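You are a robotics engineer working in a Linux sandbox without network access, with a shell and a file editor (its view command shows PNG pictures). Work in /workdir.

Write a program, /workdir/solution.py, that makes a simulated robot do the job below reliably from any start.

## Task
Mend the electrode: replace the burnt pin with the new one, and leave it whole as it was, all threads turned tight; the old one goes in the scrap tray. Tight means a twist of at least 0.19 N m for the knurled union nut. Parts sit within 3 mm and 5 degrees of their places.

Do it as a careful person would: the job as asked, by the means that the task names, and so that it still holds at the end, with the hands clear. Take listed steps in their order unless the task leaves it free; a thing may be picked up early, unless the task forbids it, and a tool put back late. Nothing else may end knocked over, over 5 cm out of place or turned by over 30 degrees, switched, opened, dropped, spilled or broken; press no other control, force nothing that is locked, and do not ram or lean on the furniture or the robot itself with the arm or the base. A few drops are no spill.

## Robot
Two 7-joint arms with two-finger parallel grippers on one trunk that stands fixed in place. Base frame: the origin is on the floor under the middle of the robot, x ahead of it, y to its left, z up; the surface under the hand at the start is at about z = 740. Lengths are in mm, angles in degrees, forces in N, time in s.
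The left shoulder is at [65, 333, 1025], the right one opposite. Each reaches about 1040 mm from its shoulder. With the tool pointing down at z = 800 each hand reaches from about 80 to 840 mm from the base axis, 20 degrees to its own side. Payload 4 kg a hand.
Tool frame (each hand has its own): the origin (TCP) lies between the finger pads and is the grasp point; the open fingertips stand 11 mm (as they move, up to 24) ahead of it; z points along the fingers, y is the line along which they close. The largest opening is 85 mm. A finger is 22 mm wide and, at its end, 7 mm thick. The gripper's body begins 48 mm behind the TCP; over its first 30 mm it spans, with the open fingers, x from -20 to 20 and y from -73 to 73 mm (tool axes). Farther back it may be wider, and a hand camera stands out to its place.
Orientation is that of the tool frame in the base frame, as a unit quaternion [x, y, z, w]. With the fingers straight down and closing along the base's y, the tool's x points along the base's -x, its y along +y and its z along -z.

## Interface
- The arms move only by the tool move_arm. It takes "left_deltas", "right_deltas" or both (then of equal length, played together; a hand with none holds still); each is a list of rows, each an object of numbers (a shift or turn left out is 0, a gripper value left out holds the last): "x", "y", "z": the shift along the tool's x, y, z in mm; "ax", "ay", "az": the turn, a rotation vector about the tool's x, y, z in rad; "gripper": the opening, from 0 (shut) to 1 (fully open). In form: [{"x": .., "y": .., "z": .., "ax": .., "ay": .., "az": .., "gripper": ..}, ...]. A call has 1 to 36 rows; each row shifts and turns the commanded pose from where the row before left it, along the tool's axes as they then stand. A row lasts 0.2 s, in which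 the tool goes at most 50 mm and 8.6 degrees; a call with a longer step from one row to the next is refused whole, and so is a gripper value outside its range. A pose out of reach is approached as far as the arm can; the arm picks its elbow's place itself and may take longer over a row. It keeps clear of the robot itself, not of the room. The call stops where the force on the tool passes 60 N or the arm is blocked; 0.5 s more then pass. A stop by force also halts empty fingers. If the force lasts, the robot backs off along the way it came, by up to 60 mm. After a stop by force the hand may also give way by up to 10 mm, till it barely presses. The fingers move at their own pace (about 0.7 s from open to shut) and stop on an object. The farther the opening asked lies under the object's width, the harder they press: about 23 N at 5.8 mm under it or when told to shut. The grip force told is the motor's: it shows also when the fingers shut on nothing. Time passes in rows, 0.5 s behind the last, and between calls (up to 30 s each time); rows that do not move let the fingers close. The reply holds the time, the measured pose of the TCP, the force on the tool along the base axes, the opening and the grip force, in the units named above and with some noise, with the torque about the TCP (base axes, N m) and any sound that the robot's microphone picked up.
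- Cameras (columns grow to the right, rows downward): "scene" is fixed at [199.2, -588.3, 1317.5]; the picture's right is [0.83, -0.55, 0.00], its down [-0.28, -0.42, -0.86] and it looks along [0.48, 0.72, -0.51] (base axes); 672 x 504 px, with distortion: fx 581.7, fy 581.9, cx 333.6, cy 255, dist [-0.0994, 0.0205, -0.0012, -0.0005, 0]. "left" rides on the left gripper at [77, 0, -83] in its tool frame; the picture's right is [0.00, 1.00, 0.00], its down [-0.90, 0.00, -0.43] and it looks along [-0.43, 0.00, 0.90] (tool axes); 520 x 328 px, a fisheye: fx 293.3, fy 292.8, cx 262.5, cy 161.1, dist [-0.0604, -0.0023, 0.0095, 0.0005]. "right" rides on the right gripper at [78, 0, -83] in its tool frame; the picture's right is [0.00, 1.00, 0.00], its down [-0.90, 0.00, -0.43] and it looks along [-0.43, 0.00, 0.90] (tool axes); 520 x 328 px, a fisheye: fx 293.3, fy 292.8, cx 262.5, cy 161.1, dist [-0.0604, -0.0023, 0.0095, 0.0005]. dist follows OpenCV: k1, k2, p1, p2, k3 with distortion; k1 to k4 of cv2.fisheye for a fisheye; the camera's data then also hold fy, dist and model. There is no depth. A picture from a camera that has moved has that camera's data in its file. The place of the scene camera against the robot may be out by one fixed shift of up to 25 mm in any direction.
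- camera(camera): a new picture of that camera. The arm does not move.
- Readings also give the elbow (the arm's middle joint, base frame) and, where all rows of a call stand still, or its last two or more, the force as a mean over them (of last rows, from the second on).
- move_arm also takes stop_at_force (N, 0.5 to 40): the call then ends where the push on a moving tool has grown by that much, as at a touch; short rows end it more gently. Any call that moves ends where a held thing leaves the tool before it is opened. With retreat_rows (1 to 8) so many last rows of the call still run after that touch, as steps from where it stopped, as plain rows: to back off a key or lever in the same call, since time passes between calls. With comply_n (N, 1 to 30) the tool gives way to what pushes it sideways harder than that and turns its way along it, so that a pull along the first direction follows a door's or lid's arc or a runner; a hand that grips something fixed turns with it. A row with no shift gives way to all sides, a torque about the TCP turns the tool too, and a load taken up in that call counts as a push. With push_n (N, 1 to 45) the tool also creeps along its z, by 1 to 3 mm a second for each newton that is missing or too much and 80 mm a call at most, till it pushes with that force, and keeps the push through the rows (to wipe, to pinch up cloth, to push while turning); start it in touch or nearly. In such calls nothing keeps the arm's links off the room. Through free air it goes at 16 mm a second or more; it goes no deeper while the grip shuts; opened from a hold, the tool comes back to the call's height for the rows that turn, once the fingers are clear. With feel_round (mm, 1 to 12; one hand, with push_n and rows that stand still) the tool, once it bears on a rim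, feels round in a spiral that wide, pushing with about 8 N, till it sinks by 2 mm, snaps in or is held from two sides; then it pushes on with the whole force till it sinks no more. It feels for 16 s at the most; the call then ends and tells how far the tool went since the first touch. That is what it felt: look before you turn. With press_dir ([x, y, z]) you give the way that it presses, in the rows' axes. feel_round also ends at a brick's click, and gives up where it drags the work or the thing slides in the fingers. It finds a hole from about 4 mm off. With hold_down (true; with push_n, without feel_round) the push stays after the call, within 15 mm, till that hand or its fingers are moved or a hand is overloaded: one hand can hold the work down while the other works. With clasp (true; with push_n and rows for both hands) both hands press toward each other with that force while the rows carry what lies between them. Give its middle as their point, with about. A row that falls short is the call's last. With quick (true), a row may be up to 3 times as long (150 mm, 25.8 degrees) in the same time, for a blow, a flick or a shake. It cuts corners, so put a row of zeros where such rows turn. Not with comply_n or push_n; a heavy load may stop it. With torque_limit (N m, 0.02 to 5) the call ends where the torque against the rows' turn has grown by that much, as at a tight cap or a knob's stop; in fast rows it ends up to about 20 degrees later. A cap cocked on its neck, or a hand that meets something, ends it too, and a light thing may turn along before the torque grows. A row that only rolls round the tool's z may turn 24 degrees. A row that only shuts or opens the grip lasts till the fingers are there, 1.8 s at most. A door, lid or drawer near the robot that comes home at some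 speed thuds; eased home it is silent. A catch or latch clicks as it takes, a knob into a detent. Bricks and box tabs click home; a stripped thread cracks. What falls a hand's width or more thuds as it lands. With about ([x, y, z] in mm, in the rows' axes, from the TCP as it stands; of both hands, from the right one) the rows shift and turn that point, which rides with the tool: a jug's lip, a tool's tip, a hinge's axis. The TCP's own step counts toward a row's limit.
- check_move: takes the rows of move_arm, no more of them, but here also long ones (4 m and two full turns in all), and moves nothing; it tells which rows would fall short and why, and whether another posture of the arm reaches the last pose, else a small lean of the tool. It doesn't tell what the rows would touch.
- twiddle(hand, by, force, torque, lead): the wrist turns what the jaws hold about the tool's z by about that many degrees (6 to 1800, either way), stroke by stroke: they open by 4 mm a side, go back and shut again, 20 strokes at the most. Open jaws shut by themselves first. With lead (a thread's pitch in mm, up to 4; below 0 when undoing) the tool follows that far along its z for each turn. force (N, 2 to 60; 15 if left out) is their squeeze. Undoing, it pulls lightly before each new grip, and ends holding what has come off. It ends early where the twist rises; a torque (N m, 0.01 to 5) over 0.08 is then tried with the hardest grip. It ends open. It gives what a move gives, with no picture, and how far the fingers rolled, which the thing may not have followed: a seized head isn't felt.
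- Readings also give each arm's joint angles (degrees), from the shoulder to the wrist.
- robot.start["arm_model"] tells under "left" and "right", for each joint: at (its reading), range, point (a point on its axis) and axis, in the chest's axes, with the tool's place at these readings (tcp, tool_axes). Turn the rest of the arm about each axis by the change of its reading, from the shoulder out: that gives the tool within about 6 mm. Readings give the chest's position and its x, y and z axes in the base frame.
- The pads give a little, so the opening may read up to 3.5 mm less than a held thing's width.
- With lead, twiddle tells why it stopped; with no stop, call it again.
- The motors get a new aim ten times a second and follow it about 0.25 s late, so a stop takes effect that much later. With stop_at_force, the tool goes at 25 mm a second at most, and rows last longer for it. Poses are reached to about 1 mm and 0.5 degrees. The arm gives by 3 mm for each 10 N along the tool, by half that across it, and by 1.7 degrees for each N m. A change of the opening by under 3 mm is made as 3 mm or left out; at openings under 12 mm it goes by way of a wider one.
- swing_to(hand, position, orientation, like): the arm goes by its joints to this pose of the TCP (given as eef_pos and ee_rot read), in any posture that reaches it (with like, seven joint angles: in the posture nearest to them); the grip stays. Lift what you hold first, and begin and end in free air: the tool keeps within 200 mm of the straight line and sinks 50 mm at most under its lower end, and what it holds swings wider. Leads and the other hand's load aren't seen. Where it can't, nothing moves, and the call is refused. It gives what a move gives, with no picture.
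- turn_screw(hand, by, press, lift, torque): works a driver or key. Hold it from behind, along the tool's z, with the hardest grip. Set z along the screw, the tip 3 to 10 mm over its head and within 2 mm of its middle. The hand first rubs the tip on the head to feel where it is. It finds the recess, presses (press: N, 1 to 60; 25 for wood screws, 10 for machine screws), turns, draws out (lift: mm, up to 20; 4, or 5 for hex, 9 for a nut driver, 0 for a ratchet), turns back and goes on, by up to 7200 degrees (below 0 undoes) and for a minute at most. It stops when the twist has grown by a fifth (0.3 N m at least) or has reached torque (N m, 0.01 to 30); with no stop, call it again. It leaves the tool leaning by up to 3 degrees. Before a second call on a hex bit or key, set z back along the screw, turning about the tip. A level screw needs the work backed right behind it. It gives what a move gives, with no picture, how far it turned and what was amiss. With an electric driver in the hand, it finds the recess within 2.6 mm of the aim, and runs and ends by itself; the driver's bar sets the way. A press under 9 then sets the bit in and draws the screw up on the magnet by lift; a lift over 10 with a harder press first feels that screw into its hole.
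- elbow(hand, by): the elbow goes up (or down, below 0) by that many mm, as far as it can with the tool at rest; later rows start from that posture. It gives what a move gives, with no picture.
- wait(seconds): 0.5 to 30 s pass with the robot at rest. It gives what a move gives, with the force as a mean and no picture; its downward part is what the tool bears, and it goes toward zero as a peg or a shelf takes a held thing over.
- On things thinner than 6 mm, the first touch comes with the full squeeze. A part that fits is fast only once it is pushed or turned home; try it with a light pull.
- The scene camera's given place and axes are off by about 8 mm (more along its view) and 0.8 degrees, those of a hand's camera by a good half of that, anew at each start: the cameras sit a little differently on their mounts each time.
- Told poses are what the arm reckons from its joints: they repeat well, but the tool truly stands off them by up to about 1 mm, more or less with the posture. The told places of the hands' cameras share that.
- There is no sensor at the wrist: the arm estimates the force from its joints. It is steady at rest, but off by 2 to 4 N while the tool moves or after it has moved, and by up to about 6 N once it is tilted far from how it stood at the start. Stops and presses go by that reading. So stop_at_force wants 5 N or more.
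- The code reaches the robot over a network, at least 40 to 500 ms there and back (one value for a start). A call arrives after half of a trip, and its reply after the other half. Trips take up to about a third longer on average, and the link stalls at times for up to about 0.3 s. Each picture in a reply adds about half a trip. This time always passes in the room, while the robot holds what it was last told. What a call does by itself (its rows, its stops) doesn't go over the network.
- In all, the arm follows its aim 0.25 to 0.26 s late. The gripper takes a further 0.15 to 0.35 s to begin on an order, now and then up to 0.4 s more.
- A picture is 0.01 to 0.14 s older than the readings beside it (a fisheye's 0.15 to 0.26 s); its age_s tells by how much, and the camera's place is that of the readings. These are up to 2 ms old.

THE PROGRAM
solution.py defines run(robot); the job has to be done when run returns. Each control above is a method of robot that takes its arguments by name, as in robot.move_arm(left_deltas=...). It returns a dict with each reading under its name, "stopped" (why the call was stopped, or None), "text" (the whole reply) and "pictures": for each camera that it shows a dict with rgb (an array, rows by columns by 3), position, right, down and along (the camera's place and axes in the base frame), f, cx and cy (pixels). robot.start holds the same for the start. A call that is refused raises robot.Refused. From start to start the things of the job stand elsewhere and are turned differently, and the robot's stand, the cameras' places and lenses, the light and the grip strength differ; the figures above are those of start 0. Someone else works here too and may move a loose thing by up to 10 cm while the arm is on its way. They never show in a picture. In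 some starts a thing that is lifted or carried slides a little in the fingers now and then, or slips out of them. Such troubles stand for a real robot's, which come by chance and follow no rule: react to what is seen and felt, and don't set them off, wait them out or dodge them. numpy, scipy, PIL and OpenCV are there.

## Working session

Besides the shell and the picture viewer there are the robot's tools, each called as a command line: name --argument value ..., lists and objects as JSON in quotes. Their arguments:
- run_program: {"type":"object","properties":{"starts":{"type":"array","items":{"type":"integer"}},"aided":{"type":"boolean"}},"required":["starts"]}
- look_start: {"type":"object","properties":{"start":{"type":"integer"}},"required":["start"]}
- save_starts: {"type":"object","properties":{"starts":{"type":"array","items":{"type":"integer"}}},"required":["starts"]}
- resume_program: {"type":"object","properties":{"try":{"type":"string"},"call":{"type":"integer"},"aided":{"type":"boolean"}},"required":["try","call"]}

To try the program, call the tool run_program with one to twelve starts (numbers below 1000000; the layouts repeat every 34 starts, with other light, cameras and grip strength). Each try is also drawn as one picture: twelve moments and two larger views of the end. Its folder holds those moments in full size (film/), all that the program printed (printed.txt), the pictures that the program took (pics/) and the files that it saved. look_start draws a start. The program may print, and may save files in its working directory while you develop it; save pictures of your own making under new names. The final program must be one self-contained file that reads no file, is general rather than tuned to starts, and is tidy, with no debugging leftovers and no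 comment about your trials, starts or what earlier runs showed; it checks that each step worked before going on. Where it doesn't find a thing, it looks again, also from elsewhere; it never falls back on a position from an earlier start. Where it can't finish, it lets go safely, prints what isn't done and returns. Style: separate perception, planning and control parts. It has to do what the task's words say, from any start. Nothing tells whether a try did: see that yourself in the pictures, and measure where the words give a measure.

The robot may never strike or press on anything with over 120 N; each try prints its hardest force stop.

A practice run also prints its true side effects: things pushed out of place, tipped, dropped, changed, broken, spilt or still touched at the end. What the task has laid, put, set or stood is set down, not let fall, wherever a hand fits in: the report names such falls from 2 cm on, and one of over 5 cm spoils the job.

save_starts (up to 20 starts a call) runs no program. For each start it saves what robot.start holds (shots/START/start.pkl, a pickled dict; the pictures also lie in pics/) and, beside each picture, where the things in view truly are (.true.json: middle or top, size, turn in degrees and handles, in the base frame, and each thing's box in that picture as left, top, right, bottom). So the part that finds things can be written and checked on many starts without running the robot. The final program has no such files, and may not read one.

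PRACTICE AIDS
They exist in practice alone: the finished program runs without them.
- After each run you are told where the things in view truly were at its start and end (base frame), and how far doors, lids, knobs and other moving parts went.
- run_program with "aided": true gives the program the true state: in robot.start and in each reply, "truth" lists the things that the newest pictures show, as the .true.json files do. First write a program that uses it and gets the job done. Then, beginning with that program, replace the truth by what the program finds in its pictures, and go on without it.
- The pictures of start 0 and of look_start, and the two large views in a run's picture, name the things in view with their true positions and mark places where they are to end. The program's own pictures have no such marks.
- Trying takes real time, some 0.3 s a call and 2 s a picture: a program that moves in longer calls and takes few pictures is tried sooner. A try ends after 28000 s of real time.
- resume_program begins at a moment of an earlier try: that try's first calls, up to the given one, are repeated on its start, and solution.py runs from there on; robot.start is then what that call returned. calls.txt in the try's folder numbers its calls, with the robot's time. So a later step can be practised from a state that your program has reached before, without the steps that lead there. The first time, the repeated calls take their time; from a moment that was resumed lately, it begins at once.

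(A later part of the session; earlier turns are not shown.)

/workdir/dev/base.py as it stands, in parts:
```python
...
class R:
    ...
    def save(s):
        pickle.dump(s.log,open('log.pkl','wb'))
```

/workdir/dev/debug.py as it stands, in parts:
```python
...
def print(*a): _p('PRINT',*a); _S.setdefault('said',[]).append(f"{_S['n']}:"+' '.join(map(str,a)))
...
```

run_program --starts '[58,59,60,61,62,63,64,65,66,67,68,69]'

```text
start 58: the program ran to its end; ended at 643 s after 332 calls; force stops 0; side effects: none; picture: runs/026_start58/film.png
truly, at the start (base frame, mm): new pin middle [666.0, 112.0, 772.0], turned 97.0 degrees; copper head middle [640.0, 0.0, 848.0], turned -90.0 degrees; knurled union nut middle [640.0, 0.0, 831.0], turned -90.0 degrees; burnt pin middle [640.0, 0.0, 848.0], turned -90.0 degrees; tray top [616.0, -182.0, 744.0], turned -98.0 degrees; scrap tray middle [616.0, -182.0, 755.0], turned -98.0 degrees
truly, at the end (base frame, mm): new pin middle [640.0, 0.0, 848.0], turned 45.0 degrees; insulating sleeve middle [640.0, 0.0, 849.0], turned -92.0 degrees; copper head middle [640.0, 0.0, 848.0], turned -69.0 degrees; knurled union nut middle [640.0, 0.0, 831.0], turned 70.0 degrees; burnt pin middle [617.0, -180.0, 776.0], turned -105.0 degrees; tray top [616.0, -182.0, 744.0], turned -98.0 degrees; blue pad middle [620.0, 300.0, 744.0], turned -86.0 degrees
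Trying again, because the union nut is no longer where it was.
The union nut bore a twist of 0.40 N m.

start 59: the program ran to its end; ended at 1039 s after 566 calls; force stops 0; side effects: none; picture: runs/026_start59/film.png
truly, at the start (base frame, mm): new pin middle [653.0, 137.0, 772.0], turned 157.0 degrees; copper head middle [640.0, 0.0, 848.0], turned -90.0 degrees; knurled union nut middle [640.0, 0.0, 831.0], turned -90.0 degrees; burnt pin middle [640.0, 0.0, 848.0], turned -90.0 degrees; tray top [689.0, -268.0, 744.0], turned -126.0 degrees; blue pad middle [620.0, 300.0, 744.0], turned -86.0 degrees
truly, at the end (base frame, mm): new pin middle [640.0, 0.0, 848.0], turned 145.0 degrees; insulating sleeve middle [639.0, 0.0, 849.0], turned -110.0 degrees; copper head middle [640.0, 0.0, 848.0], turned -71.0 degrees; knurled union nut middle [640.0, 0.0, 831.0], turned -137.0 degrees; burnt pin middle [691.0, -268.0, 776.0], turned -115.0 degrees; tray top [689.0, -268.0, 744.0], turned -126.0 degrees; blue pad middle [620.0, 300.0, 744.0], turned -86.0 degrees; scrap tray middle [689.0, -268.0, 755.0], turned -126.0 degrees
Trying again, because the union nut is no longer where it was.
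Trying again, because the union nut slipped out of the fingers.
Trying again, because the union nut slipped out of the fingers.
Trying again, because the union nut slipped out of the fingers.
Trying again, because the union nut slipped out of the fingers.
Trying again, because the union nut slipped out of the fingers.
The union nut bore a twist of 0.40 N m.

start 60: the program ran to its end; ended at 592 s after 316 calls; force stops 0; side effects: none; picture: runs/026_start60/film.png
truly, at the start (base frame, mm): new pin middle [816.0, 253.0, 772.0], turned 174.0 degrees; copper head middle [640.0, 100.0, 848.0], turned -90.0 degrees; knurled union nut middle [640.0, 100.0, 831.0], turned -90.0 degrees; burnt pin middle [640.0, 100.0, 848.0], turned -90.0 degrees; tray top [642.0, -189.0, 744.0], turned -72.0 degrees; blue pad middle [620.0, 400.0, 744.0], turned -86.0 degrees
truly, at the end (base frame, mm): new pin middle [640.0, 100.0, 848.0], turned 157.0 degrees; copper head middle [640.0, 100.0, 848.0], turned -109.0 degrees; knurled union nut middle [640.0, 100.0, 831.0], turned -122.0 degrees; burnt pin middle [643.0, -192.0, 776.0], turned -92.0 degrees; tray top [642.0, -189.0, 744.0], turned -72.0 degrees; blue pad middle [620.0, 400.0, 744.0], turned -86.0 degrees
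The union nut bore a twist of 0.38 N m.

start 61: the program ran to its end; ended at 632 s after 335 calls; force stops 0; side effects: none; picture: runs/026_start61/film.png
truly, at the start (base frame, mm): new pin middle [604.0, 208.0, 772.0], turned -19.0 degrees; copper head middle [640.0, 0.0, 848.0], turned -90.0 degrees; knurled union nut middle [640.0, 0.0, 831.0], turned -90.0 degrees; burnt pin middle [640.0, 0.0, 848.0], turned -90.0 degrees; tray top [550.0, -220.0, 744.0], turned -78.0 degrees; blue pad middle [620.0, 300.0, 744.0], turned -86.0 degrees; scrap tray middle [550.0, -220.0, 755.0], turned -78.0 degrees
truly, at the end (base frame, mm): new pin middle [640.0, 0.0, 848.0], turned -52.0 degrees; copper head middle [640.0, 0.0, 848.0], turned -110.0 degrees; knurled union nut middle [640.0, 0.0, 831.0], turned -125.0 degrees; burnt pin middle [553.0, -222.0, 776.0], turned -89.0 degrees; tray top [550.0, -220.0, 744.0], turned -78.0 degrees; blue pad middle [620.0, 300.0, 744.0], turned -86.0 degrees; scrap tray middle [550.0, -220.0, 755.0], turned -78.0 degrees
Trying again, because the sleeve is no longer where it was.
The union nut bore a twist of 0.89 N m.

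start 62: the program ran to its end; ended at 690 s after 320 calls; force stops 0; side effects: none; picture: runs/026_start62/film.png
truly, at the start (base frame, mm): new pin middle [698.0, 199.0, 772.0], turned 126.0 degrees; copper head middle [690.0, 50.0, 848.0], turned -90.0 degrees; knurled union nut middle [690.0, 50.0, 831.0], turned -90.0 degrees; burnt pin middle [690.0, 50.0, 848.0], turned -90.0 degrees; tray top [609.0, -213.0, 744.0], turned -56.0 degrees; scrap tray middle [609.0, -213.0, 755.0], turned -56.0 degrees
truly, at the end (base frame, mm): new pin middle [690.0, 50.0, 848.0], turned 113.0 degrees; copper head middle [690.0, 50.0, 848.0], turned -69.0 degrees; knurled union nut middle [690.0, 50.0, 831.0], turned -149.0 degrees; burnt pin middle [611.0, -214.0, 776.0], turned -110.0 degrees; tray top [609.0, -213.0, 744.0], turned -56.0 degrees; blue pad middle [670.0, 350.0, 744.0], turned -86.0 degrees; scrap tray middle [609.0, -213.0, 755.0], turned -56.0 degrees
The union nut bore a twist of 0.81 N m.

start 63: the program ran to its end; ended at 920 s after 413 calls; force stops 0; side effects: none; picture: runs/026_start63/film.png
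truly, at the start (base frame, mm): new pin middle [705.0, 3.0, 772.0], turned -165.0 degrees; copper head middle [640.0, 100.0, 848.0], turned -90.0 degrees; knurled union nut middle [640.0, 100.0, 831.0], turned -90.0 degrees; burnt pin middle [640.0, 100.0, 848.0], turned -90.0 degrees; tray top [555.0, -144.0, 744.0], turned -74.0 degrees; scrap tray middle [555.0, -144.0, 755.0], turned -74.0 degrees
truly, at the end (base frame, mm): new pin middle [640.0, 100.0, 848.0], turned -147.0 degrees; copper head middle [640.0, 100.0, 848.0], turned -70.0 degrees; knurled union nut middle [640.0, 100.0, 831.0], turned 13.0 degrees; burnt pin middle [555.0, -146.0, 776.0], turned -112.0 degrees; tray top [555.0, -144.0, 744.0], turned -74.0 degrees; blue pad middle [620.0, 400.0, 744.0], turned -86.0 degrees
Trying again, because the nut does not come off.
Trying again, because the nut does not come off.
The union nut bore a twist of 0.51 N m.

start 64: the program ran to its end; ended at 690 s after 351 calls; force stops 0; side effects: none; picture: runs/026_start64/film.png
truly, at the start (base frame, mm): new pin middle [693.0, 166.0, 772.0], turned 176.0 degrees; copper head middle [640.0, 0.0, 848.0], turned -90.0 degrees; knurled union nut middle [640.0, 0.0, 831.0], turned -90.0 degrees; burnt pin middle [640.0, 0.0, 848.0], turned -90.0 degrees; tray top [649.0, -232.0, 744.0], turned -101.0 degrees; scrap tray middle [649.0, -232.0, 755.0], turned -101.0 degrees; blue pad middle [620.0, 300.0, 744.0], turned -86.0 degrees
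truly, at the end (base frame, mm): new pin middle [640.0, 0.0, 848.0], turned 162.0 degrees; copper head middle [640.0, 0.0, 848.0], turned -130.0 degrees; knurled union nut middle [640.0, 0.0, 831.0], turned -166.0 degrees; burnt pin middle [653.0, -233.0, 776.0], turned -90.0 degrees; tray top [649.0, -232.0, 744.0], turned -101.0 degrees; blue pad middle [620.0, 300.0, 744.0], turned -86.0 degrees; scrap tray middle [649.0, -232.0, 755.0], turned -101.0 degrees
The union nut bore a twist of 0.52 N m.

start 65: the program ran to its end; ended at 614 s after 307 calls; force stops 0; side effects: none; picture: runs/026_start65/film.png
truly, at the start (base frame, mm): new pin middle [589.0, 351.0, 772.0], turned 143.0 degrees; copper head middle [690.0, 50.0, 848.0], turned -90.0 degrees; knurled union nut middle [690.0, 50.0, 831.0], turned -90.0 degrees; burnt pin middle [690.0, 50.0, 848.0], turned -90.0 degrees; tray top [556.0, -191.0, 744.0], turned -104.0 degrees; blue pad middle [670.0, 350.0, 744.0], turned -86.0 degrees
truly, at the end (base frame, mm): new pin middle [690.0, 50.0, 848.0], turned 97.0 degrees; copper head middle [690.0, 50.0, 848.0], turned -90.0 degrees; knurled union nut middle [690.0, 50.0, 831.0], turned -149.0 degrees; burnt pin middle [557.0, -193.0, 776.0], turned -99.0 degrees; tray top [556.0, -191.0, 744.0], turned -104.0 degrees; blue pad middle [670.0, 350.0, 744.0], turned -86.0 degrees; scrap tray middle [556.0, -191.0, 755.0], turned -104.0 degrees
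The union nut bore a twist of 0.92 N m.

start 66: the program ran to its end; ended at 638 s after 312 calls; force stops 0; side effects: none; picture: runs/026_start66/film.png
truly, at the start (base frame, mm): new pin middle [479.0, 275.0, 772.0], turned 160.0 degrees; copper head middle [640.0, 50.0, 848.0], turned -90.0 degrees; knurled union nut middle [640.0, 50.0, 831.0], turned -90.0 degrees; burnt pin middle [640.0, 50.0, 848.0], turned -90.0 degrees; tray top [595.0, -214.0, 744.0], turned -96.0 degrees; blue pad middle [620.0, 350.0, 744.0], turned -86.0 degrees; scrap tray middle [595.0, -214.0, 755.0], turned -96.0 degrees
truly, at the end (base frame, mm): new pin middle [640.0, 50.0, 848.0], turned 118.0 degrees; copper head middle [640.0, 51.0, 848.0], turned -74.0 degrees; knurled union nut middle [640.0, 50.0, 831.0], turned -131.0 degrees; burnt pin middle [598.0, -217.0, 776.0], turned -90.0 degrees; tray top [595.0, -214.0, 744.0], turned -96.0 degrees; blue pad middle [620.0, 350.0, 744.0], turned -86.0 degrees; scrap tray middle [595.0, -214.0, 755.0], turned -96.0 degrees
The union nut bore a twist of 0.61 N m.

start 67: the program ran to its end; ended at 643 s after 340 calls; force stops 0; side effects: none; picture: runs/026_start67/film.png
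truly, at the start (base frame, mm): new pin middle [706.0, 21.0, 772.0], turned -76.0 degrees; copper head middle [640.0, -100.0, 848.0], turned -90.0 degrees; knurled union nut middle [640.0, -100.0, 831.0], turned -90.0 degrees; burnt pin middle [640.0, -100.0, 848.0], turned -90.0 degrees; tray top [658.0, -409.0, 744.0], turned -76.0 degrees; blue pad middle [620.0, 200.0, 744.0], turned -86.0 degrees
truly, at the end (base frame, mm): new pin middle [640.0, -100.0, 848.0], turned -84.0 degrees; copper head middle [640.0, -100.0, 848.0], turned -51.0 degrees; knurled union nut middle [640.0, -100.0, 831.0], turned 176.0 degrees; burnt pin middle [662.0, -409.0, 776.0], turned -119.0 degrees; tray top [658.0, -409.0, 744.0], turned -76.0 degrees; scrap tray middle [658.0, -409.0, 755.0], turned -76.0 degrees
Trying again, because the union nut slipped out of the fingers.
The union nut bore a twist of 0.47 N m.

start 68: the program ran to its end; ended at 667 s after 321 calls; force stops 0; side effects: none; picture: runs/026_start68/film.png
truly, at the start (base frame, mm): new pin middle [616.0, 213.0, 772.0], turned -110.0 degrees; copper head middle [640.0, 100.0, 848.0], turned -90.0 degrees; knurled union nut middle [640.0, 100.0, 831.0], turned -90.0 degrees; burnt pin middle [640.0, 100.0, 848.0], turned -90.0 degrees; tray top [651.0, -235.0, 744.0], turned -89.0 degrees; scrap tray middle [651.0, -235.0, 755.0], turned -89.0 degrees
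truly, at the end (base frame, mm): new pin middle [640.0, 100.0, 848.0], turned -119.0 degrees; copper head middle [640.0, 100.0, 848.0], turned -91.0 degrees; knurled union nut middle [640.0, 100.0, 831.0], turned -128.0 degrees; burnt pin middle [653.0, -238.0, 776.0], turned -98.0 degrees; tray top [651.0, -235.0, 744.0], turned -89.0 degrees; blue pad middle [620.0, 400.0, 744.0], turned -86.0 degrees; scrap tray middle [651.0, -235.0, 755.0], turned -89.0 degrees
The union nut bore a twist of 0.46 N m.

start 69: the program ran to its end; ended at 598 s after 311 calls; force stops 0; side effects: none; picture: runs/026_start69/film.png
truly, at the start (base frame, mm): new pin middle [556.0, 133.0, 772.0], turned 6.0 degrees; copper head middle [640.0, 0.0, 848.0], turned -90.0 degrees; knurled union nut middle [640.0, 0.0, 831.0], turned -90.0 degrees; burnt pin middle [640.0, 0.0, 848.0], turned -90.0 degrees; tray top [521.0, -290.0, 744.0], turned -85.0 degrees; blue pad middle [620.0, 300.0, 744.0], turned -86.0 degrees
truly, at the end (base frame, mm): new pin middle [640.0, 0.0, 848.0], turned 14.0 degrees; copper head middle [640.0, 0.0, 848.0], turned -76.0 degrees; knurled union nut middle [640.0, 0.0, 831.0], turned 165.0 degrees; burnt pin middle [525.0, -289.0, 776.0], turned -94.0 degrees; tray top [521.0, -290.0, 744.0], turned -85.0 degrees; scrap tray middle [521.0, -290.0, 755.0], turned -85.0 degrees; blue pad middle [620.0, 300.0, 744.0], turned -86.0 degrees
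The union nut bore a twist of 0.74 N m.
```

```bash
cd /workdir/dev && cp ../solution.py /workdir/dev/final_v2.py && cat build.sh tr.sh && ./build.sh && cat debug.py | head -120; awk '{print}' ../runs/026_start63/calls.txt | sed -n 40,175p | tr '\n' ';'
```

```text
#!/bin/bash
cd /workdir/dev
cat s1_geometry.py s2_perception.py s3_parts.py s4_planning.py s5_control.py s6_job.py > core.py
if [ "$1" = final ]; then cp core.py ../solution.py; else cat core.py debug.py $1 > ../solution.py; fi
python3 -c "exec(open('/workdir/solution.py').read())" && python3 -m pyflakes core.py 2>/dev/null; wc -l core.py
#!/bin/bash
# usage: tr.sh run from to [grep -v extra]
f=/workdir/runs/$1/trace.txt; [ -f $f ] || f=/workdir/runs/$1/printed.txt
awk -v a=$2 -v b=$3 '($1+0>=a && $1+0<=b) || $1 !~ /^[0-9]+$/' $f | grep -v "settle\|= locate\|= spot_on\|> spot_on\|= shut True\|pic [0-9]* [a-z]* $\|= set_down True\|> set_down\|> insert\|spot_is_free True${4:+\|$4}" | sed -e 's/\[[0-9]\.[0-9]s\]//' -e 's/hover=[^ ]* [^ ]* [^ ]* //' -e 's/\.0\([],]\)/\1/g' -e 's/, /,/g' -e 's/  */ /g' -e "/reach\|plan_carry/s/\[('.*//" | cut -c1-230
1793 core.py


# ---- development tracing (not part of the final program)
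import pickle as _pk, time as _tm, traceback as _tb
_LOG=[]; _S={'n':0,'t':0,'truth':[],'depth':0,'tag':'','pic':0}
_NAMES={'burnt pin':'burnt pin','new pin':'new pin','sleeve':'sleeve','copper head':'copper head','union nut':'nut'}
def _f(v):
    if isinstance(v,Body):
        return f"B(mid={np.round(v.middle,1).tolist()} tilt={v.tilt:.1f} hd={heading(v.axis):.0f})"
    if isinstance(v,Part): return v.name
    if isinstance(v,Arm): return v.side
    if isinstance(v,Picture): return 'pic'
    if isinstance(v,Option): return f"O(hover={np.round(v.hover.position).tolist()} low={np.round(v.low.position,1).tolist()} side={heading(np.cross(v.low.frame[:,1],-UP)):.0f} lean={-np.degrees(np.arcsin(v.low.frame[2,0])):.0f})"
    if isinstance(v,Grip): return f"{v.part.name} {tuple(v.style)}"
    if isinstance(v,Pose): return f"P({np.round(v.position,1).tolist()})"
    if isinstance(v,np.ndarray): return str(np.round(v,2).tolist()) if v.size<8 else 'arr'
    if isinstance(v,float): return f"{v:.2f}"
    if isinstance(v,tuple): return '('+', '.join(_f(x) for x in v)+')'
    if isinstance(v,list): return '['+' '.join(_f(x) for x in v[:3])+']' if v and isinstance(v[0],Sighting) else f'[{len(v)}]'
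    if callable(v) or isinstance(v,(Job,World)): return '.'
    return str(v)
_TR=[]
def _p(*a): _TR.append(f"{_S['n']:4d} {_S['t']:6.1f} "+' '*_S['depth']+' '.join(map(str,a)))
_print=print
def print(*a): _p('PRINT',*a); _S.setdefault('said',[]).append(f"{_S['n']}:"+' '.join(map(str,a)))
def _truth(part=None):
    return [(t['name'][-6:],t.get('centre',t.get('top')),t.get('tilt'),t.get('yaw')) for t in _S['truth'] if part is None or _NAMES[part.name] in t['name']]
def _wrap(f,name,enter=False,extra=None):
    def g(*a,**k):
        part=next((x if isinstance(x,Part) else x.part for x in a if isinstance(x,(Part,Grip))),None)
        if enter: _p('>',name,*[_f(x) for x in a if isinstance(x,(Part,Arm,Target,Grip))]); _S['depth']+=1; old=_S['tag']; _S['tag']=name+':'+(part.name if part else '')
        t=_tm.process_time()
        try: r=f(*a,**k)
        except Exception as e:
            if enter: _S['depth']-=1; _S['tag']=old
            _p('!',name,type(e).__name__,e); raise
        if enter: _S['depth']-=1; _S['tag']=old
        if not enter or r is not None: _p('=',name,_f(r),f'[{_tm.process_time()-t:.1f}s]' if not enter else '',extra(a) if extra else '',_truth(part) if part and _S['truth'] else '')
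        return r
    return g
for _n in 'survey true_camera locate spot_askew spot_tray pick put set_down insert undo_nut do_up_nut free_hand withdraw'.split():
    if hasattr(Job,_n): setattr(Job,_n,_wrap(getattr(Job,_n),_n,True))
def _arm(a): return f"p={np.round(a[0].pose.position,1).tolist()} F={_S.get(a[0].side+'F')} T={a[0].twist:.2f} w={a[0].opening} j7={a[0].roll}"
for _n in 'creep feel_in roll_by shut swing wring'.split(): setattr(Arm,_n,_wrap(getattr(Arm,_n),_n,extra=_arm))
Job.reach=_wrap(Job.reach,'reach',extra=lambda a:f"{a[1].side} j={_S[a[1].side]}")
for _n in 'find_electrode calibrate find_tray find_part confirm_loose find_on_electrode slide_in_hand find_askew spot_is_free plan_carry'.split():
    if _n in globals(): globals()[_n]=_wrap(globals()[_n],_n)
_look=Arm.look
def _lk(self):
    p=_look(self); _S['pic']+=1
    _LOG.append(dict(n=_S['n'],tag=_S['tag'],side=self.side,data=p.data,pose=tuple(p.pose),opening=p.opening,mount=self.mount,truth=_S['truth'],
        held=None if self.held is None else (self.part.name,self.held.foot,self.held.axis),site=_S['job'].world.site,
        stack={q.name:(b.foot,b.axis) for q,b in _S['job'].world.stack.items()},loose={q.name:(b.foot,b.axis) for q,b in _S['job'].world.loose.items()}))
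    _p('pic',len(_LOG)-1,self.side,'' if self.held is None else 'held '+_f(self.held.out_of(self.pose))+' in hand '+_f(self.held)+str(_truth(self.part))); return p
Arm.look=_lk
_init=Job.__init__
def _ji(self,robot): _S['job']=self; _init(self,robot)
Job.__init__=_ji
class _Proxy:
    def __init__(s,r): s._r=r; s.start=r.start; s.Refused=r.Refused
    def __getattr__(s,name):
        def call(**k):
            rep=getattr(s._r,name)(**k); _S['n']+=1
            _S['t']=rep.get('time',_S['t'])
            if 'truth' in rep and name=='camera': _S['truth']=rep['truth']
            for h in('left','right'):
                if h+'_joint angles' in rep: _S[h]=[int(x) for x in rep[h+'_joint angles']]; _S[h+'F']=rep[h+'_ft_force']
            ex=[l[:220] for l in rep['text'].split('\n') if l and not l.startswith(('left_','right_','chest','time','left joints','right joints','every row'))]
            if ex and name!='camera': _p('  |',name,*ex)
            return rep
        return call
_persist=Job.persist
def _ps(self,step):
    try: _persist(self,step)
    except Trouble: raise
    except Exception: _p(_tb.format_exc()); _print('CRASH',_tb.format_exc()[-300:]); raise
Job.persist=_ps
_run=run
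def run(robot):
    try: _run(_Proxy(robot))
    except Exception: _p(_tb.format_exc()); _print('CRASH',_tb.format_exc()[-300:])
    open('trace.txt','w').write('\n'.join(_TR)+'\n'); _print(' '.join(_S.get('said',[])).replace('Trying again: ','')[-420:])
    w=_S['job'].world
    _pk.dump(dict(pics=_LOG,bare=w.map.bare,low=w.map.low,back=w.back_edge,site=w.site,tray=None if w.tray is None else tuple(w.tray),turn=w.fixture[0].heading if w.fixture else None,arms={a.side:(a.shoulder,a.roll_sense) for a in _S['job'].arms}),open('log.pkl','wb'))
40 78.1 s move_arm;41 78.4 s camera;42 79.5 s check_move;43 81.7 s move_arm;44 82.0 s camera;45 82.9 s check_move;46 88.5 s move_arm;47 88.8 s camera;48 91.2 s move_arm;49 91.6 s check_move;50 94.8 s move_arm;51 96.0 s move_arm;52 102.3 s move_arm;53 104.4 s move_arm;54 107.3 s move_arm;55 109.0 s move_arm;56 113.3 s move_arm;57 115.3 s move_arm;58 119.6 s move_arm;59 121.0 s move_arm;60 125.4 s move_arm;61 127.3 s move_arm;62 131.6 s move_arm;63 133.1 s move_arm;64 137.5 s move_arm;65 139.3 s move_arm;66 143.7 s move_arm;67 145.1 s move_arm;68 149.6 s move_arm;69 151.5 s move_arm;70 155.9 s move_arm;71 157.3 s move_arm;72 161.7 s move_arm;73 164.0 s move_arm;74 168.3 s move_arm;75 169.7 s move_arm;76 174.1 s move_arm;77 176.0 s move_arm;78 180.4 s move_arm;79 181.7 s move_arm;80 186.1 s move_arm;81 188.2 s move_arm;82 192.6 s move_arm;83 194.6 s move_arm;84 196.7 s move_arm;85 198.3 s move_arm;86 202.7 s move_arm;87 204.9 s move_arm;88 209.8 s move_arm;89 211.2 s move_arm;90 212.4 s move_arm;91 213.9 s move_arm;92 218.4 s move_arm;93 220.4 s move_arm;94 224.9 s move_arm;95 226.2 s move_arm;96 227.6 s move_arm;97 228.9 s move_arm;98 233.4 s move_arm;99 235.5 s move_arm;100 240.5 s move_arm;101 241.9 s move_arm;102 243.2 s move_arm;103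 244.6 s move_arm;104 249.0 s move_arm;105 251.2 s move_arm;106 256.1 s move_arm;107 257.4 s move_arm;108 258.6 s move_arm;109 260.2 s move_arm;110 264.7 s move_arm;111 266.7 s move_arm;112 271.1 s move_arm;113 272.4 s move_arm;114 273.8 s move_arm;115 275.6 s move_arm;116 280.1 s move_arm;117 282.3 s move_arm;118 283.9 s move_arm;119 288.0 s move_arm;120 288.7 s check_move;121 291.3 s move_arm;122 291.6 s camera;123 293.2 s check_move;124 295.8 s move_arm;125 297.0 s move_arm;126 302.8 s move_arm;127 304.9 s move_arm;128 308.4 s move_arm;129 309.7 s move_arm;130 310.9 s move_arm;131 312.3 s move_arm;132 316.8 s move_arm;133 318.9 s move_arm;134 323.3 s move_arm;135 324.9 s move_arm;136 326.9 s move_arm;137 328.3 s move_arm;138 332.9 s move_arm;139 334.8 s move_arm;140 339.6 s move_arm;141 340.9 s move_arm;142 342.1 s move_arm;143 343.6 s move_arm;144 348.2 s move_arm;145 350.1 s move_arm;146 354.7 s move_arm;147 355.9 s move_arm;148 357.1 s move_arm;149 358.6 s move_arm;150 363.2 s move_arm;151 365.1 s move_arm;152 370.0 s move_arm;153 371.3 s move_arm;154 372.4 s move_arm;155 373.8 s move_arm;156 378.2 s move_arm;157 380.5 s move_arm;158 384.9 s move_arm;159 386.2 s move_arm;160 387.4 s move_arm;161 388.8 s move_arm;162 393.2 s move_arm;163 395.2 s move_arm;164 396.5 s move_arm;165 400.8 s move_arm;166 402.4 s move_arm;167 403.6 s move_arm;168 403.9 s check_move;169 409.1 s move_arm;170 411.7 s swing_to;171 412.4 s check_move;172 416.2 s move_arm;173 416.5 s camera;174 419.2 s move_arm;175 419.6 s check_move;
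```

View /workdir/runs/026_start63/film.png

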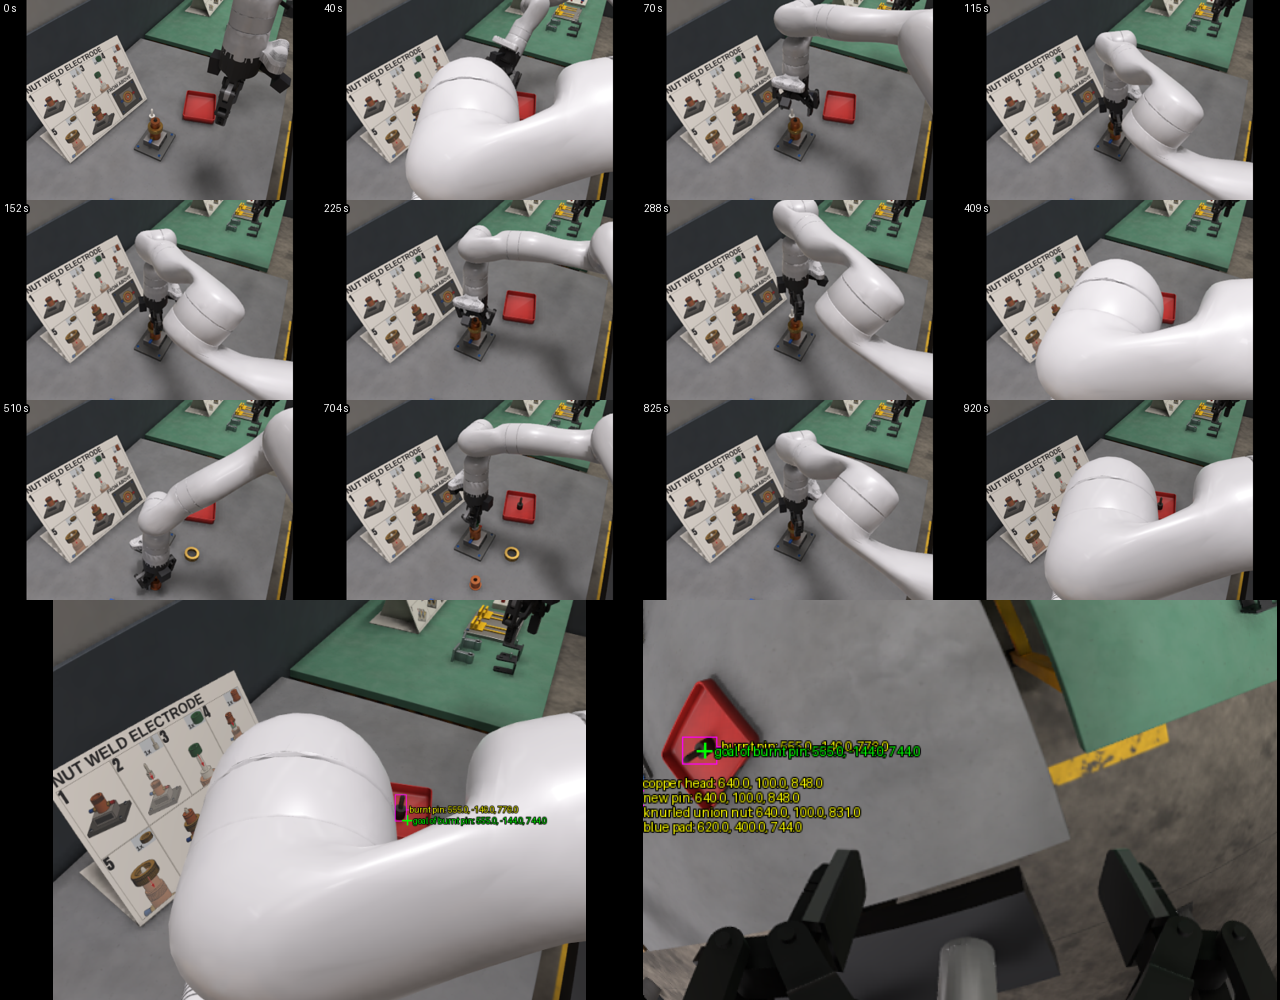

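run_program --starts '[63,59]' --aided true

```text
start 63: the program ran to its end; ended at 675 s after 318 calls; force stops 0; side effects: none; picture: runs/027_start63/film.png
truly, at the start (base frame, mm): new pin middle [705.0, 3.0, 772.0], turned -165.0 degrees; copper head middle [640.0, 100.0, 848.0], turned -90.0 degrees; knurled union nut middle [640.0, 100.0, 831.0], turned -90.0 degrees; burnt pin middle [640.0, 100.0, 848.0], turned -90.0 degrees; tray top [555.0, -144.0, 744.0], turned -74.0 degrees; scrap tray middle [555.0, -144.0, 755.0], turned -74.0 degrees
truly, at the end (base frame, mm): new pin middle [640.0, 100.0, 848.0], turned -160.0 degrees; copper head middle [640.0, 100.0, 848.0], turned -91.0 degrees; knurled union nut middle [640.0, 100.0, 831.0], turned -107.0 degrees; burnt pin middle [558.0, -146.0, 776.0], turned -93.0 degrees; tray top [555.0, -144.0, 744.0], turned -74.0 degrees; blue pad middle [620.0, 400.0, 744.0], turned -86.0 degrees
105:Trying again, because the fingers met something on their way to the copper head. 299:The union nut bore a twist of 0.55 N m.

start 59: the program ran to its end; ended at 645 s after 348 calls; force stops 0; side effects: none; picture: runs/027_start59/film.png
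truly, at the start (base frame, mm): new pin middle [653.0, 137.0, 772.0], turned 157.0 degrees; copper head middle [640.0, 0.0, 848.0], turned -90.0 degrees; knurled union nut middle [640.0, 0.0, 831.0], turned -90.0 degrees; burnt pin middle [640.0, 0.0, 848.0], turned -90.0 degrees; tray top [689.0, -268.0, 744.0], turned -126.0 degrees; blue pad middle [620.0, 300.0, 744.0], turned -86.0 degrees
truly, at the end (base frame, mm): new pin middle [640.0, 0.0, 848.0], turned 146.0 degrees; insulating sleeve middle [640.0, 1.0, 849.0], turned -111.0 degrees; copper head middle [640.0, 0.0, 848.0], turned -72.0 degrees; knurled union nut middle [640.0, 0.0, 831.0], turned -168.0 degrees; burnt pin middle [692.0, -268.0, 776.0], turned -115.0 degrees; tray top [689.0, -268.0, 744.0], turned -126.0 degrees; blue pad middle [620.0, 300.0, 744.0], turned -86.0 degrees; scrap tray middle [689.0, -268.0, 755.0], turned -126.0 degrees
263:Trying again, because the union nut slipped out of the fingers. 329:The union nut bore a twist of 0.41 N m.
```

```bash
cd /workdir/dev && cp final_v2.py ../solution.py; ./tr.sh 027_start63 45 135 "roll_by True" | cut -c1-200
```

```text
 46 88.7 = reach O(low=[631.1,60.7,921.6] side=-102 lean=24) left j=[29,60,-22,37,40,97,58] 
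 47 88.7 = find_on_electrode (0.82,B(mid=[639.3,100.6,831.1] tilt=0.0 hd=0)) [('on nut',[640,100,831],0,-90.0)]
 47 88.7 > pick left union nut (False,1,0,0,18)
 50 95.2 = reach O(low=[639.3,100.6,845.6] side=-42 lean=-0) left j=[11,51,-26,53,20,79,9] 
 52 102.8 = creep True p=[639.2,100.3,845.5] F=[-1.6,-0.4,-0.9] T=0.09 w=70.4 j7=7.6 
 53 104.8 > undo_nut left
 83 198.4 = creep True p=[639.4,100.6,925.2] F=[-1.4,1.1,-5] T=0.05 w=50.4 j7=-95.4 
 83 198.4 > put left union nut (False,1,0,0,18)
 85 202.8 = reach O(low=[499.6,89.7,765.8] side=31 lean=0) left j=[56,45,48,93,-39,59,-27] 
 86 202.8 pic 13 left held B(mid=[499.7,90.2,821.7] tilt=0.3 hd=70) in hand B(mid=[0.5,0,16.8] tilt=179.9 hd=180)[('on nut',[499,90,822],0,-133.0)]
 87 209.4 | move_arm stopped in row 26 (left hand): the force on the tool changed by as much as was asked; the commanded pose now lies on the row's line,as far along as the tool got
 87 209.4 = creep False p=[499.9,90,764.7] F=[-2.3,1.7,2.7] T=0.11 w=50.4 j7=-22.8 
 89 212.0 > locate union nut
 91 214.5 = reach O(low=[500,90,910] side=31 lean=-0) left j=[58,40,52,88,-33,68,-31] 
 92 214.5 = find_part [(0.87,B(mid=[499.2,90.2,748.9] tilt=0.0 hd=101))] [('on nut',[500,90,749],0,-133.0)]
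 94 219.9 = reach O(low=[499.2,90.2,868.9] side=-89 lean=-0) left j=[40,36,18,90,-13,54,71] 
 95 219.9 = confirm_loose (0.84,B(mid=[499,90.1,749] tilt=0.0 hd=-53)) [('on nut',[500,90,749],0,-133.0)]
 95 219.9 > locate copper head
 97 223.3 = reach O(low=[631.1,60.7,938.6] side=-102 lean=24) left j=[42,58,25,36,1,93,73] 
 98 223.3 = find_on_electrode (0.81,B(mid=[639.3,100.6,847.5] tilt=0.0 hd=0)) [('r head',[640,100,848],0,-90.0)]
 98 223.3 > pick left copper head (False,1,0,0,18)
 101 230.2 = reach O(low=[639.3,100.6,863] side=-42 lean=-0) left j=[32,49,26,52,-20,82,30] 
 103 237.6 | move_arm stopped in row 27 (left hand): the force on the tool changed by as much as was asked; the commanded pose now lies on the row's line,as far along as the tool got
 103 237.6 = creep False p=[639.8,100.4,867.1] F=[0.4,0.4,-0.3] T=0.02 w=50.0 j7=32.5 
 103 237.6 ! pick Mishap the fingers met something on their way to the copper head
 103 237.6 > free_hand left
 105 242.6 = creep True p=[639.8,100.9,929.8] F=[0.2,1.4,-2.1] T=0.00 w=68.0 j7=30.8 
 105 242.6 PRINT Trying again,because the fingers met something on their way to the copper head.
 105 242.6 > locate copper head
 107 247.4 = reach O(low=[660.6,135.2,938.6] side=58 lean=24) left j=[15,59,30,36,-45,101,-58] 
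 108 247.4 = find_on_electrode (0.83,B(mid=[639.3,100.6,847.3] tilt=0.0 hd=0)) [('r head',[640,100,848],0,-90.0)]
 108 247.4 > pick left copper head (False,1,0,0,18)
 111 252.9 = reach O(low=[639.3,100.6,863] side=38 lean=-0) left j=[35,50,37,52,-28,84,-45] 
 113 260.4 = creep True p=[638.9,100.3,861.2] F=[0.2,-1,0.2] T=-0.04 w=50.0 j7=-43.0 
 115 266.9 = creep True p=[639.3,100.5,941.7] F=[-1,1.7,-4.8] T=-0.08 w=31.6 j7=-44.8 
 115 266.9 > put left copper head (False,1,0,0,18)
 117 270.6 = reach O(low=[560,250,772.3] side=31 lean=0) left j=[29,42,34,91,-27,55,-16] 
 118 270.6 pic 18 left held B(mid=[560,250.3,827.7] tilt=0.1 hd=56) in hand B(mid=[0.1,0,14.3] tilt=179.9 hd=180)[('r head',[561,251,829],0,-98.0)]
 119 277.1 = creep True p=[560.6,250,771.4] F=[-0.9,1.7,3.9] T=0.05 w=31.6 j7=-13.2 
 121 280.4 > locate copper head
 123 282.5 = reach O(low=[560,250,910] side=31 lean=-0) left j=[30,36,36,86,-23,64,-20] 
 124 282.5 = find_part [(0.84,B(mid=[561,250.6,758] tilt=0.0 hd=83))] [('r head',[561,250,758],0,-98.0)]
 126 287.7 = reach O(low=[561,250.6,878] side=-89 lean=-0) left j=[12,36,4,88,-3,55,82] 
 127 287.7 = confirm_loose (0.83,B(mid=[560.8,250.5,758] tilt=0.1 hd=88)) [('r head',[561,250,758],0,-98.0)]
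 127 287.7 > locate sleeve
 129 291.3 = reach O(low=[631.1,60.7,939.6] side=-102 lean=24) left j=[39,58,12,36,12,94,69] 
 130 291.3 = find_on_electrode (0.78,B(mid=[639.2,100.6,848.7] tilt=0.0 hd=0)) [('sleeve',[640,101,849],0,-90.0)]
 130 291.3 > pick left sleeve (False,1,0,0,18)
 133 297.5 = reach O(low=[639.3,100.6,868.7] side=-42 lean=-0) left j=[26,48,11,54,-9,77,25] 
 135 303.5 = creep True p=[639.5,100.7,868.5] F=[-0.8,0.3,2.5] T=0.06 w=42.0 j7=26.2 
```

```bash
cd /workdir/dev && cat > ../solution.py <<'E'
def run(robot):
    s=robot.start
    print('before',s['left_eef_pos'],s['left_ft_force'],s['left_grip_width'])
    for f in (6.0,6.0,6.0):
        r=robot.move_arm(left_deltas=[{'z':-5.0}]*4+[{'x':0.0}],stop_at_force=f)
        print(f,r['stopped'] and r['stopped'][:60],r['left_eef_pos'],r['left_ft_force'],r['left_grip_width'])
    robot.camera(camera='left')
E
cd /workdir; sed -n 225,520p runs/026_start59/calls.txt | grep -v check_move | awk '{printf "%s:%s:%s ",$1,$2,substr($4,1,3)}'; ls runs/026_start59/pics | grep png | tr '\n' ' '
```

```text
226:426.7:mov 227:426.8:cam 228:428.7:mov 230:431.8:mov 231:431.9:cam 232:433.0:mov 233:437.0:mov 234:439.0:mov 235:441.8:mov 237:445.2:mov 238:445.3:cam 239:446.6:mov 240:453.4:mov 241:454.8:mov 242:456.0:mov 244:461.2:mov 245:461.4:cam 247:465.5:mov 248:465.6:cam 250:470.3:mov 251:470.4:cam 252:472.0:mov 254:474.6:mov 255:474.7:cam 256:476.0:mov 257:482.2:mov 259:484.0:mov 260:484.1:cam 262:487.8:mov 263:487.9:cam 264:489.5:mov 266:491.1:mov 267:491.2:cam 268:492.4:mov 269:495.6:mov 270:497.5:mov 271:499.9:mov 273:502.2:mov 274:503.4:mov 275:504.4:mov 276:505.4:mov 277:506.4:mov 279:510.5:mov 280:512.0:swi 282:516.5:mov 283:516.6:cam 285:518.9:mov 286:519.0:cam 288:521.8:mov 289:521.9:cam 291:527.0:mov 292:527.0:cam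 294:530.5:mov 295:530.6:cam 297:534.0:mov 298:534.1:cam 300:538.7:mov 301:538.8:cam 302:541.0:mov 304:544.5:mov 305:544.6:cam 306:545.7:mov 307:548.9:mov 308:550.7:mov 309:553.1:mov 311:554.6:mov 312:556.0:mov 313:558.8:mov 314:560.0:mov 315:561.0:mov 317:565.4:mov 318:567.9:swi 320:572.6:mov 321:572.7:cam 323:577.7:mov 324:577.8:cam 326:580.7:mov 327:580.8:cam 329:584.3:mov 330:584.6:cam 332:589.3:mov 333:589.4:cam 334:591.5:mov 336:595.9:mov 337:596.0:cam 338:597.1:mov 339:600.3:mov 340:602.3:mov 341:604.7:mov 343:610.3:mov 344:610.4:cam 345:616.3:mov 346:617.9:mov 347:619.1:mov 349:622.7:mov 350:622.8:cam 352:627.4:mov 353:627.5:cam 355:636.5:mov 356:637.9:mov 357:638.0:cam 358:639.1:mov 359:643.9:mov 360:645.6:mov 361:648.8:mov 363:655.3:mov 364:655.6:cam 365:657.9:mov 366:659.5:mov 367:665.3:mov 369:667.9:mov 370:668.0:cam 372:672.0:mov 373:672.1:cam 375:675.1:mov 376:675.2:cam 378:679.4:mov 379:679.5:cam 381:684.5:mov 382:684.6:cam 383:686.6:mov 385:695.0:mov 386:697.2:mov 387:697.3:cam 388:698.4:mov 389:701.6:mov 390:703.5:mov 391:704.9:mov 392:706.3:mov 393:712.9:mov 395:717.0:mov 396:717.1:cam 398:721.8:mov 399:721.9:cam 401:724.3:mov 402:724.4:cam 404:728.6:mov 405:728.7:cam 407:733.8:mov 408:733.9:cam 409:735.8:mov 411:744.1:mov 412:746.4:mov 413:746.5:cam 414:747.6:mov 415:750.8:mov 416:752.7:mov 417:755.1:mov 419:761.5:mov 420:761.6:cam 421:767.9:mov 422:769.1:mov 423:770.3:mov 425:772.9:mov 426:773.0:cam 428:777.6:mov 429:777.7:cam 431:786.9:mov 432:788.3:mov 433:788.4:cam 434:789.5:mov 435:794.4:mov 436:796.1:mov 437:798.7:mov 438:800.3:mov 439:805.7:mov 440:807.0:mov 441:808.0:mov 443:812.9:mov 444:814.6:swi 446:818.7:mov 447:818.8:cam 449:821.2:mov 450:821.4:cam 452:824.0:mov 453:824.1:cam 455:828.8:mov 456:828.9:cam 458:831.8:mov 459:831.9:cam 461:835.3:mov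 462:835.4:cam 464:839.9:mov 465:840.0:cam 467:848.4:mov 468:848.5:cam 469:849.6:mov 470:854.4:mov 471:856.3:mov 472:859.5:mov 474:863.0:mov 475:863.0:cam 476:868.9:mov 477:870.5:mov 478:871.7:mov 480:874.3:mov 481:874.4:cam 483:879.0:mov 484:879.1:cam 486:881.7:mov 487:881.8:cam 488:882.9:mov 489:886.1:mov 490:888.1:mov 491:890.5:mov 493:893.8:mov 494:893.9:cam 495:895.2:mov 496:901.0:mov 497:904.0:mov 498:905.6:mov 499:910.1:mov 500:911.1:mov 501:912.8:mov 502:918.8:mov 503:920.4:mov 504:925.1:mov 505:926.8:mov 506:931.8:mov 507:933.0:mov 508:937.5:mov 509:939.4:mov 510:945.4:mov 511:946.6:mov 512:951.1:mov 513:953.0:mov 514:957.6:mov 515:959.6:mov 516:964.2:mov 517:966.1:mov 518:970.6:mov 519:971.8:mov 520:976.3:mov 000_left.png 000_right.png 000_scene.png 007_left.png 011_right.png 018_left.png 021_left.png 025_left.png 028_left.png 036_right.png 040_right.png 044_right.png 047_right.png 051_right.png 055_right.png 059_right.png 110_right.png 117_right.png 120_right.png 124_right.png 135_right.png 142_right.png 145_right.png 148_right.png 160_right.png 166_right.png 170_right.png 173_right.png 177_right.png 188_right.png 194_right.png 197_right.png 201_right.png 204_right.png 207_right.png 215_left.png 222_left.png 233_right.png 236_right.png 240_right.png 244_right.png 251_right.png 259_right.png 262_right.png 265_right.png 269_right.png 277_right.png 285_right.png 288_right.png 291_right.png 295_right.png 301_right.png 304_right.png 308_right.png 325_right.png 328_right.png 331_right.png 334_right.png 337_right.png 340_right.png 344_right.png 348_right.png 365_right.png 368_right.png 371_right.png 374_right.png 377_right.png 381_right.png 389_right.png 395_right.png 398_right.png 403_right.png 410_right.png 416_right.png 420_right.png 423_right.png 426_right.png 429_right.png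 434_right.png 444_right.png 447_right.png 450_right.png 453_right.png 456_right.png 461_right.png 469_right.png 475_right.png 478_right.png 482_right.png 497_right.png 500_right.png 503_right.png 506_right.png 509_right.png 512_right.png 516_right.png 519_right.png 526_right.png 532_right.png 535_right.png 538_right.png 546_right.png 606_right.png 609_right.png 612_right.png 615_right.png 
```

resume_program --try "026_start63" --call 88 --aided false

```text
start 63: the program ran to its end; ended at 215 s after 4 calls; force stops 0; side effects: ne nut is still touched; picture: runs/028_start63/film.png
truly, at the start (base frame, mm): new pin middle [705.0, 3.0, 772.0], turned -165.0 degrees; copper head middle [640.0, 100.0, 848.0], turned -90.0 degrees; knurled union nut middle [640.0, 100.0, 831.0], turned -90.0 degrees; burnt pin middle [640.0, 100.0, 848.0], turned -90.0 degrees; tray top [555.0, -144.0, 744.0], turned -74.0 degrees; scrap tray middle [555.0, -144.0, 755.0], turned -74.0 degrees
truly, at the end (base frame, mm): new pin middle [705.0, 3.0, 772.0], turned -165.0 degrees; copper head middle [640.0, 100.0, 848.0], turned -91.0 degrees; knurled union nut middle [640.0, 99.0, 877.0], turned -66.0 degrees; burnt pin middle [640.0, 100.0, 848.0], turned -90.0 degrees; tray top [555.0, -144.0, 744.0], turned -74.0 degrees; leaflet middle [915.0, 96.0, 873.0], turned -101.0 degrees; scrap tray middle [555.0, -144.0, 755.0], turned -74.0 degrees; blue pad middle [620.0, 400.0, 744.0], turned -86.0 degrees
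before [639.5, 101.3, 852.8] [0.1, 3.8, 0.3] 50.4
6.0 stopped in row 3 (left hand): the force on the tool changed  [639.4, 100.9, 852.8] [0.5, 2.5, -2.1] 50.4
6.0 None [639.3, 100.7, 872.6] [-2.6, 1.0, -3.3] 50.4
6.0 None [640.3, 100.8, 893.2] [-0.9, 1.1, -4.0] 50.4
```

```bash
cd /workdir; cp dev/final_v2.py solution.py; python3 - <<'E'
from PIL import Image, ImageDraw
import glob,os
fs=[f for f in sorted(glob.glob('/workdir/runs/026_start59/pics/*.png')) if 285<=int(os.path.basename(f)[:3])<=546]
print(len(fs))
for k,part in enumerate((fs[:24],fs[24:48])):
    W=Image.new('RGB',(390*4,246*6))
    for i,f in enumerate(part):
        im=Image.open(f).resize((390,246)); ImageDraw.Draw(im).text((3,3),os.path.basename(f),fill='yellow')
        W.paste(im,((i%4)*390,(i//4)*246))
    W.save(f'/tmp/m{k}.png')
E
```

```text
55
```

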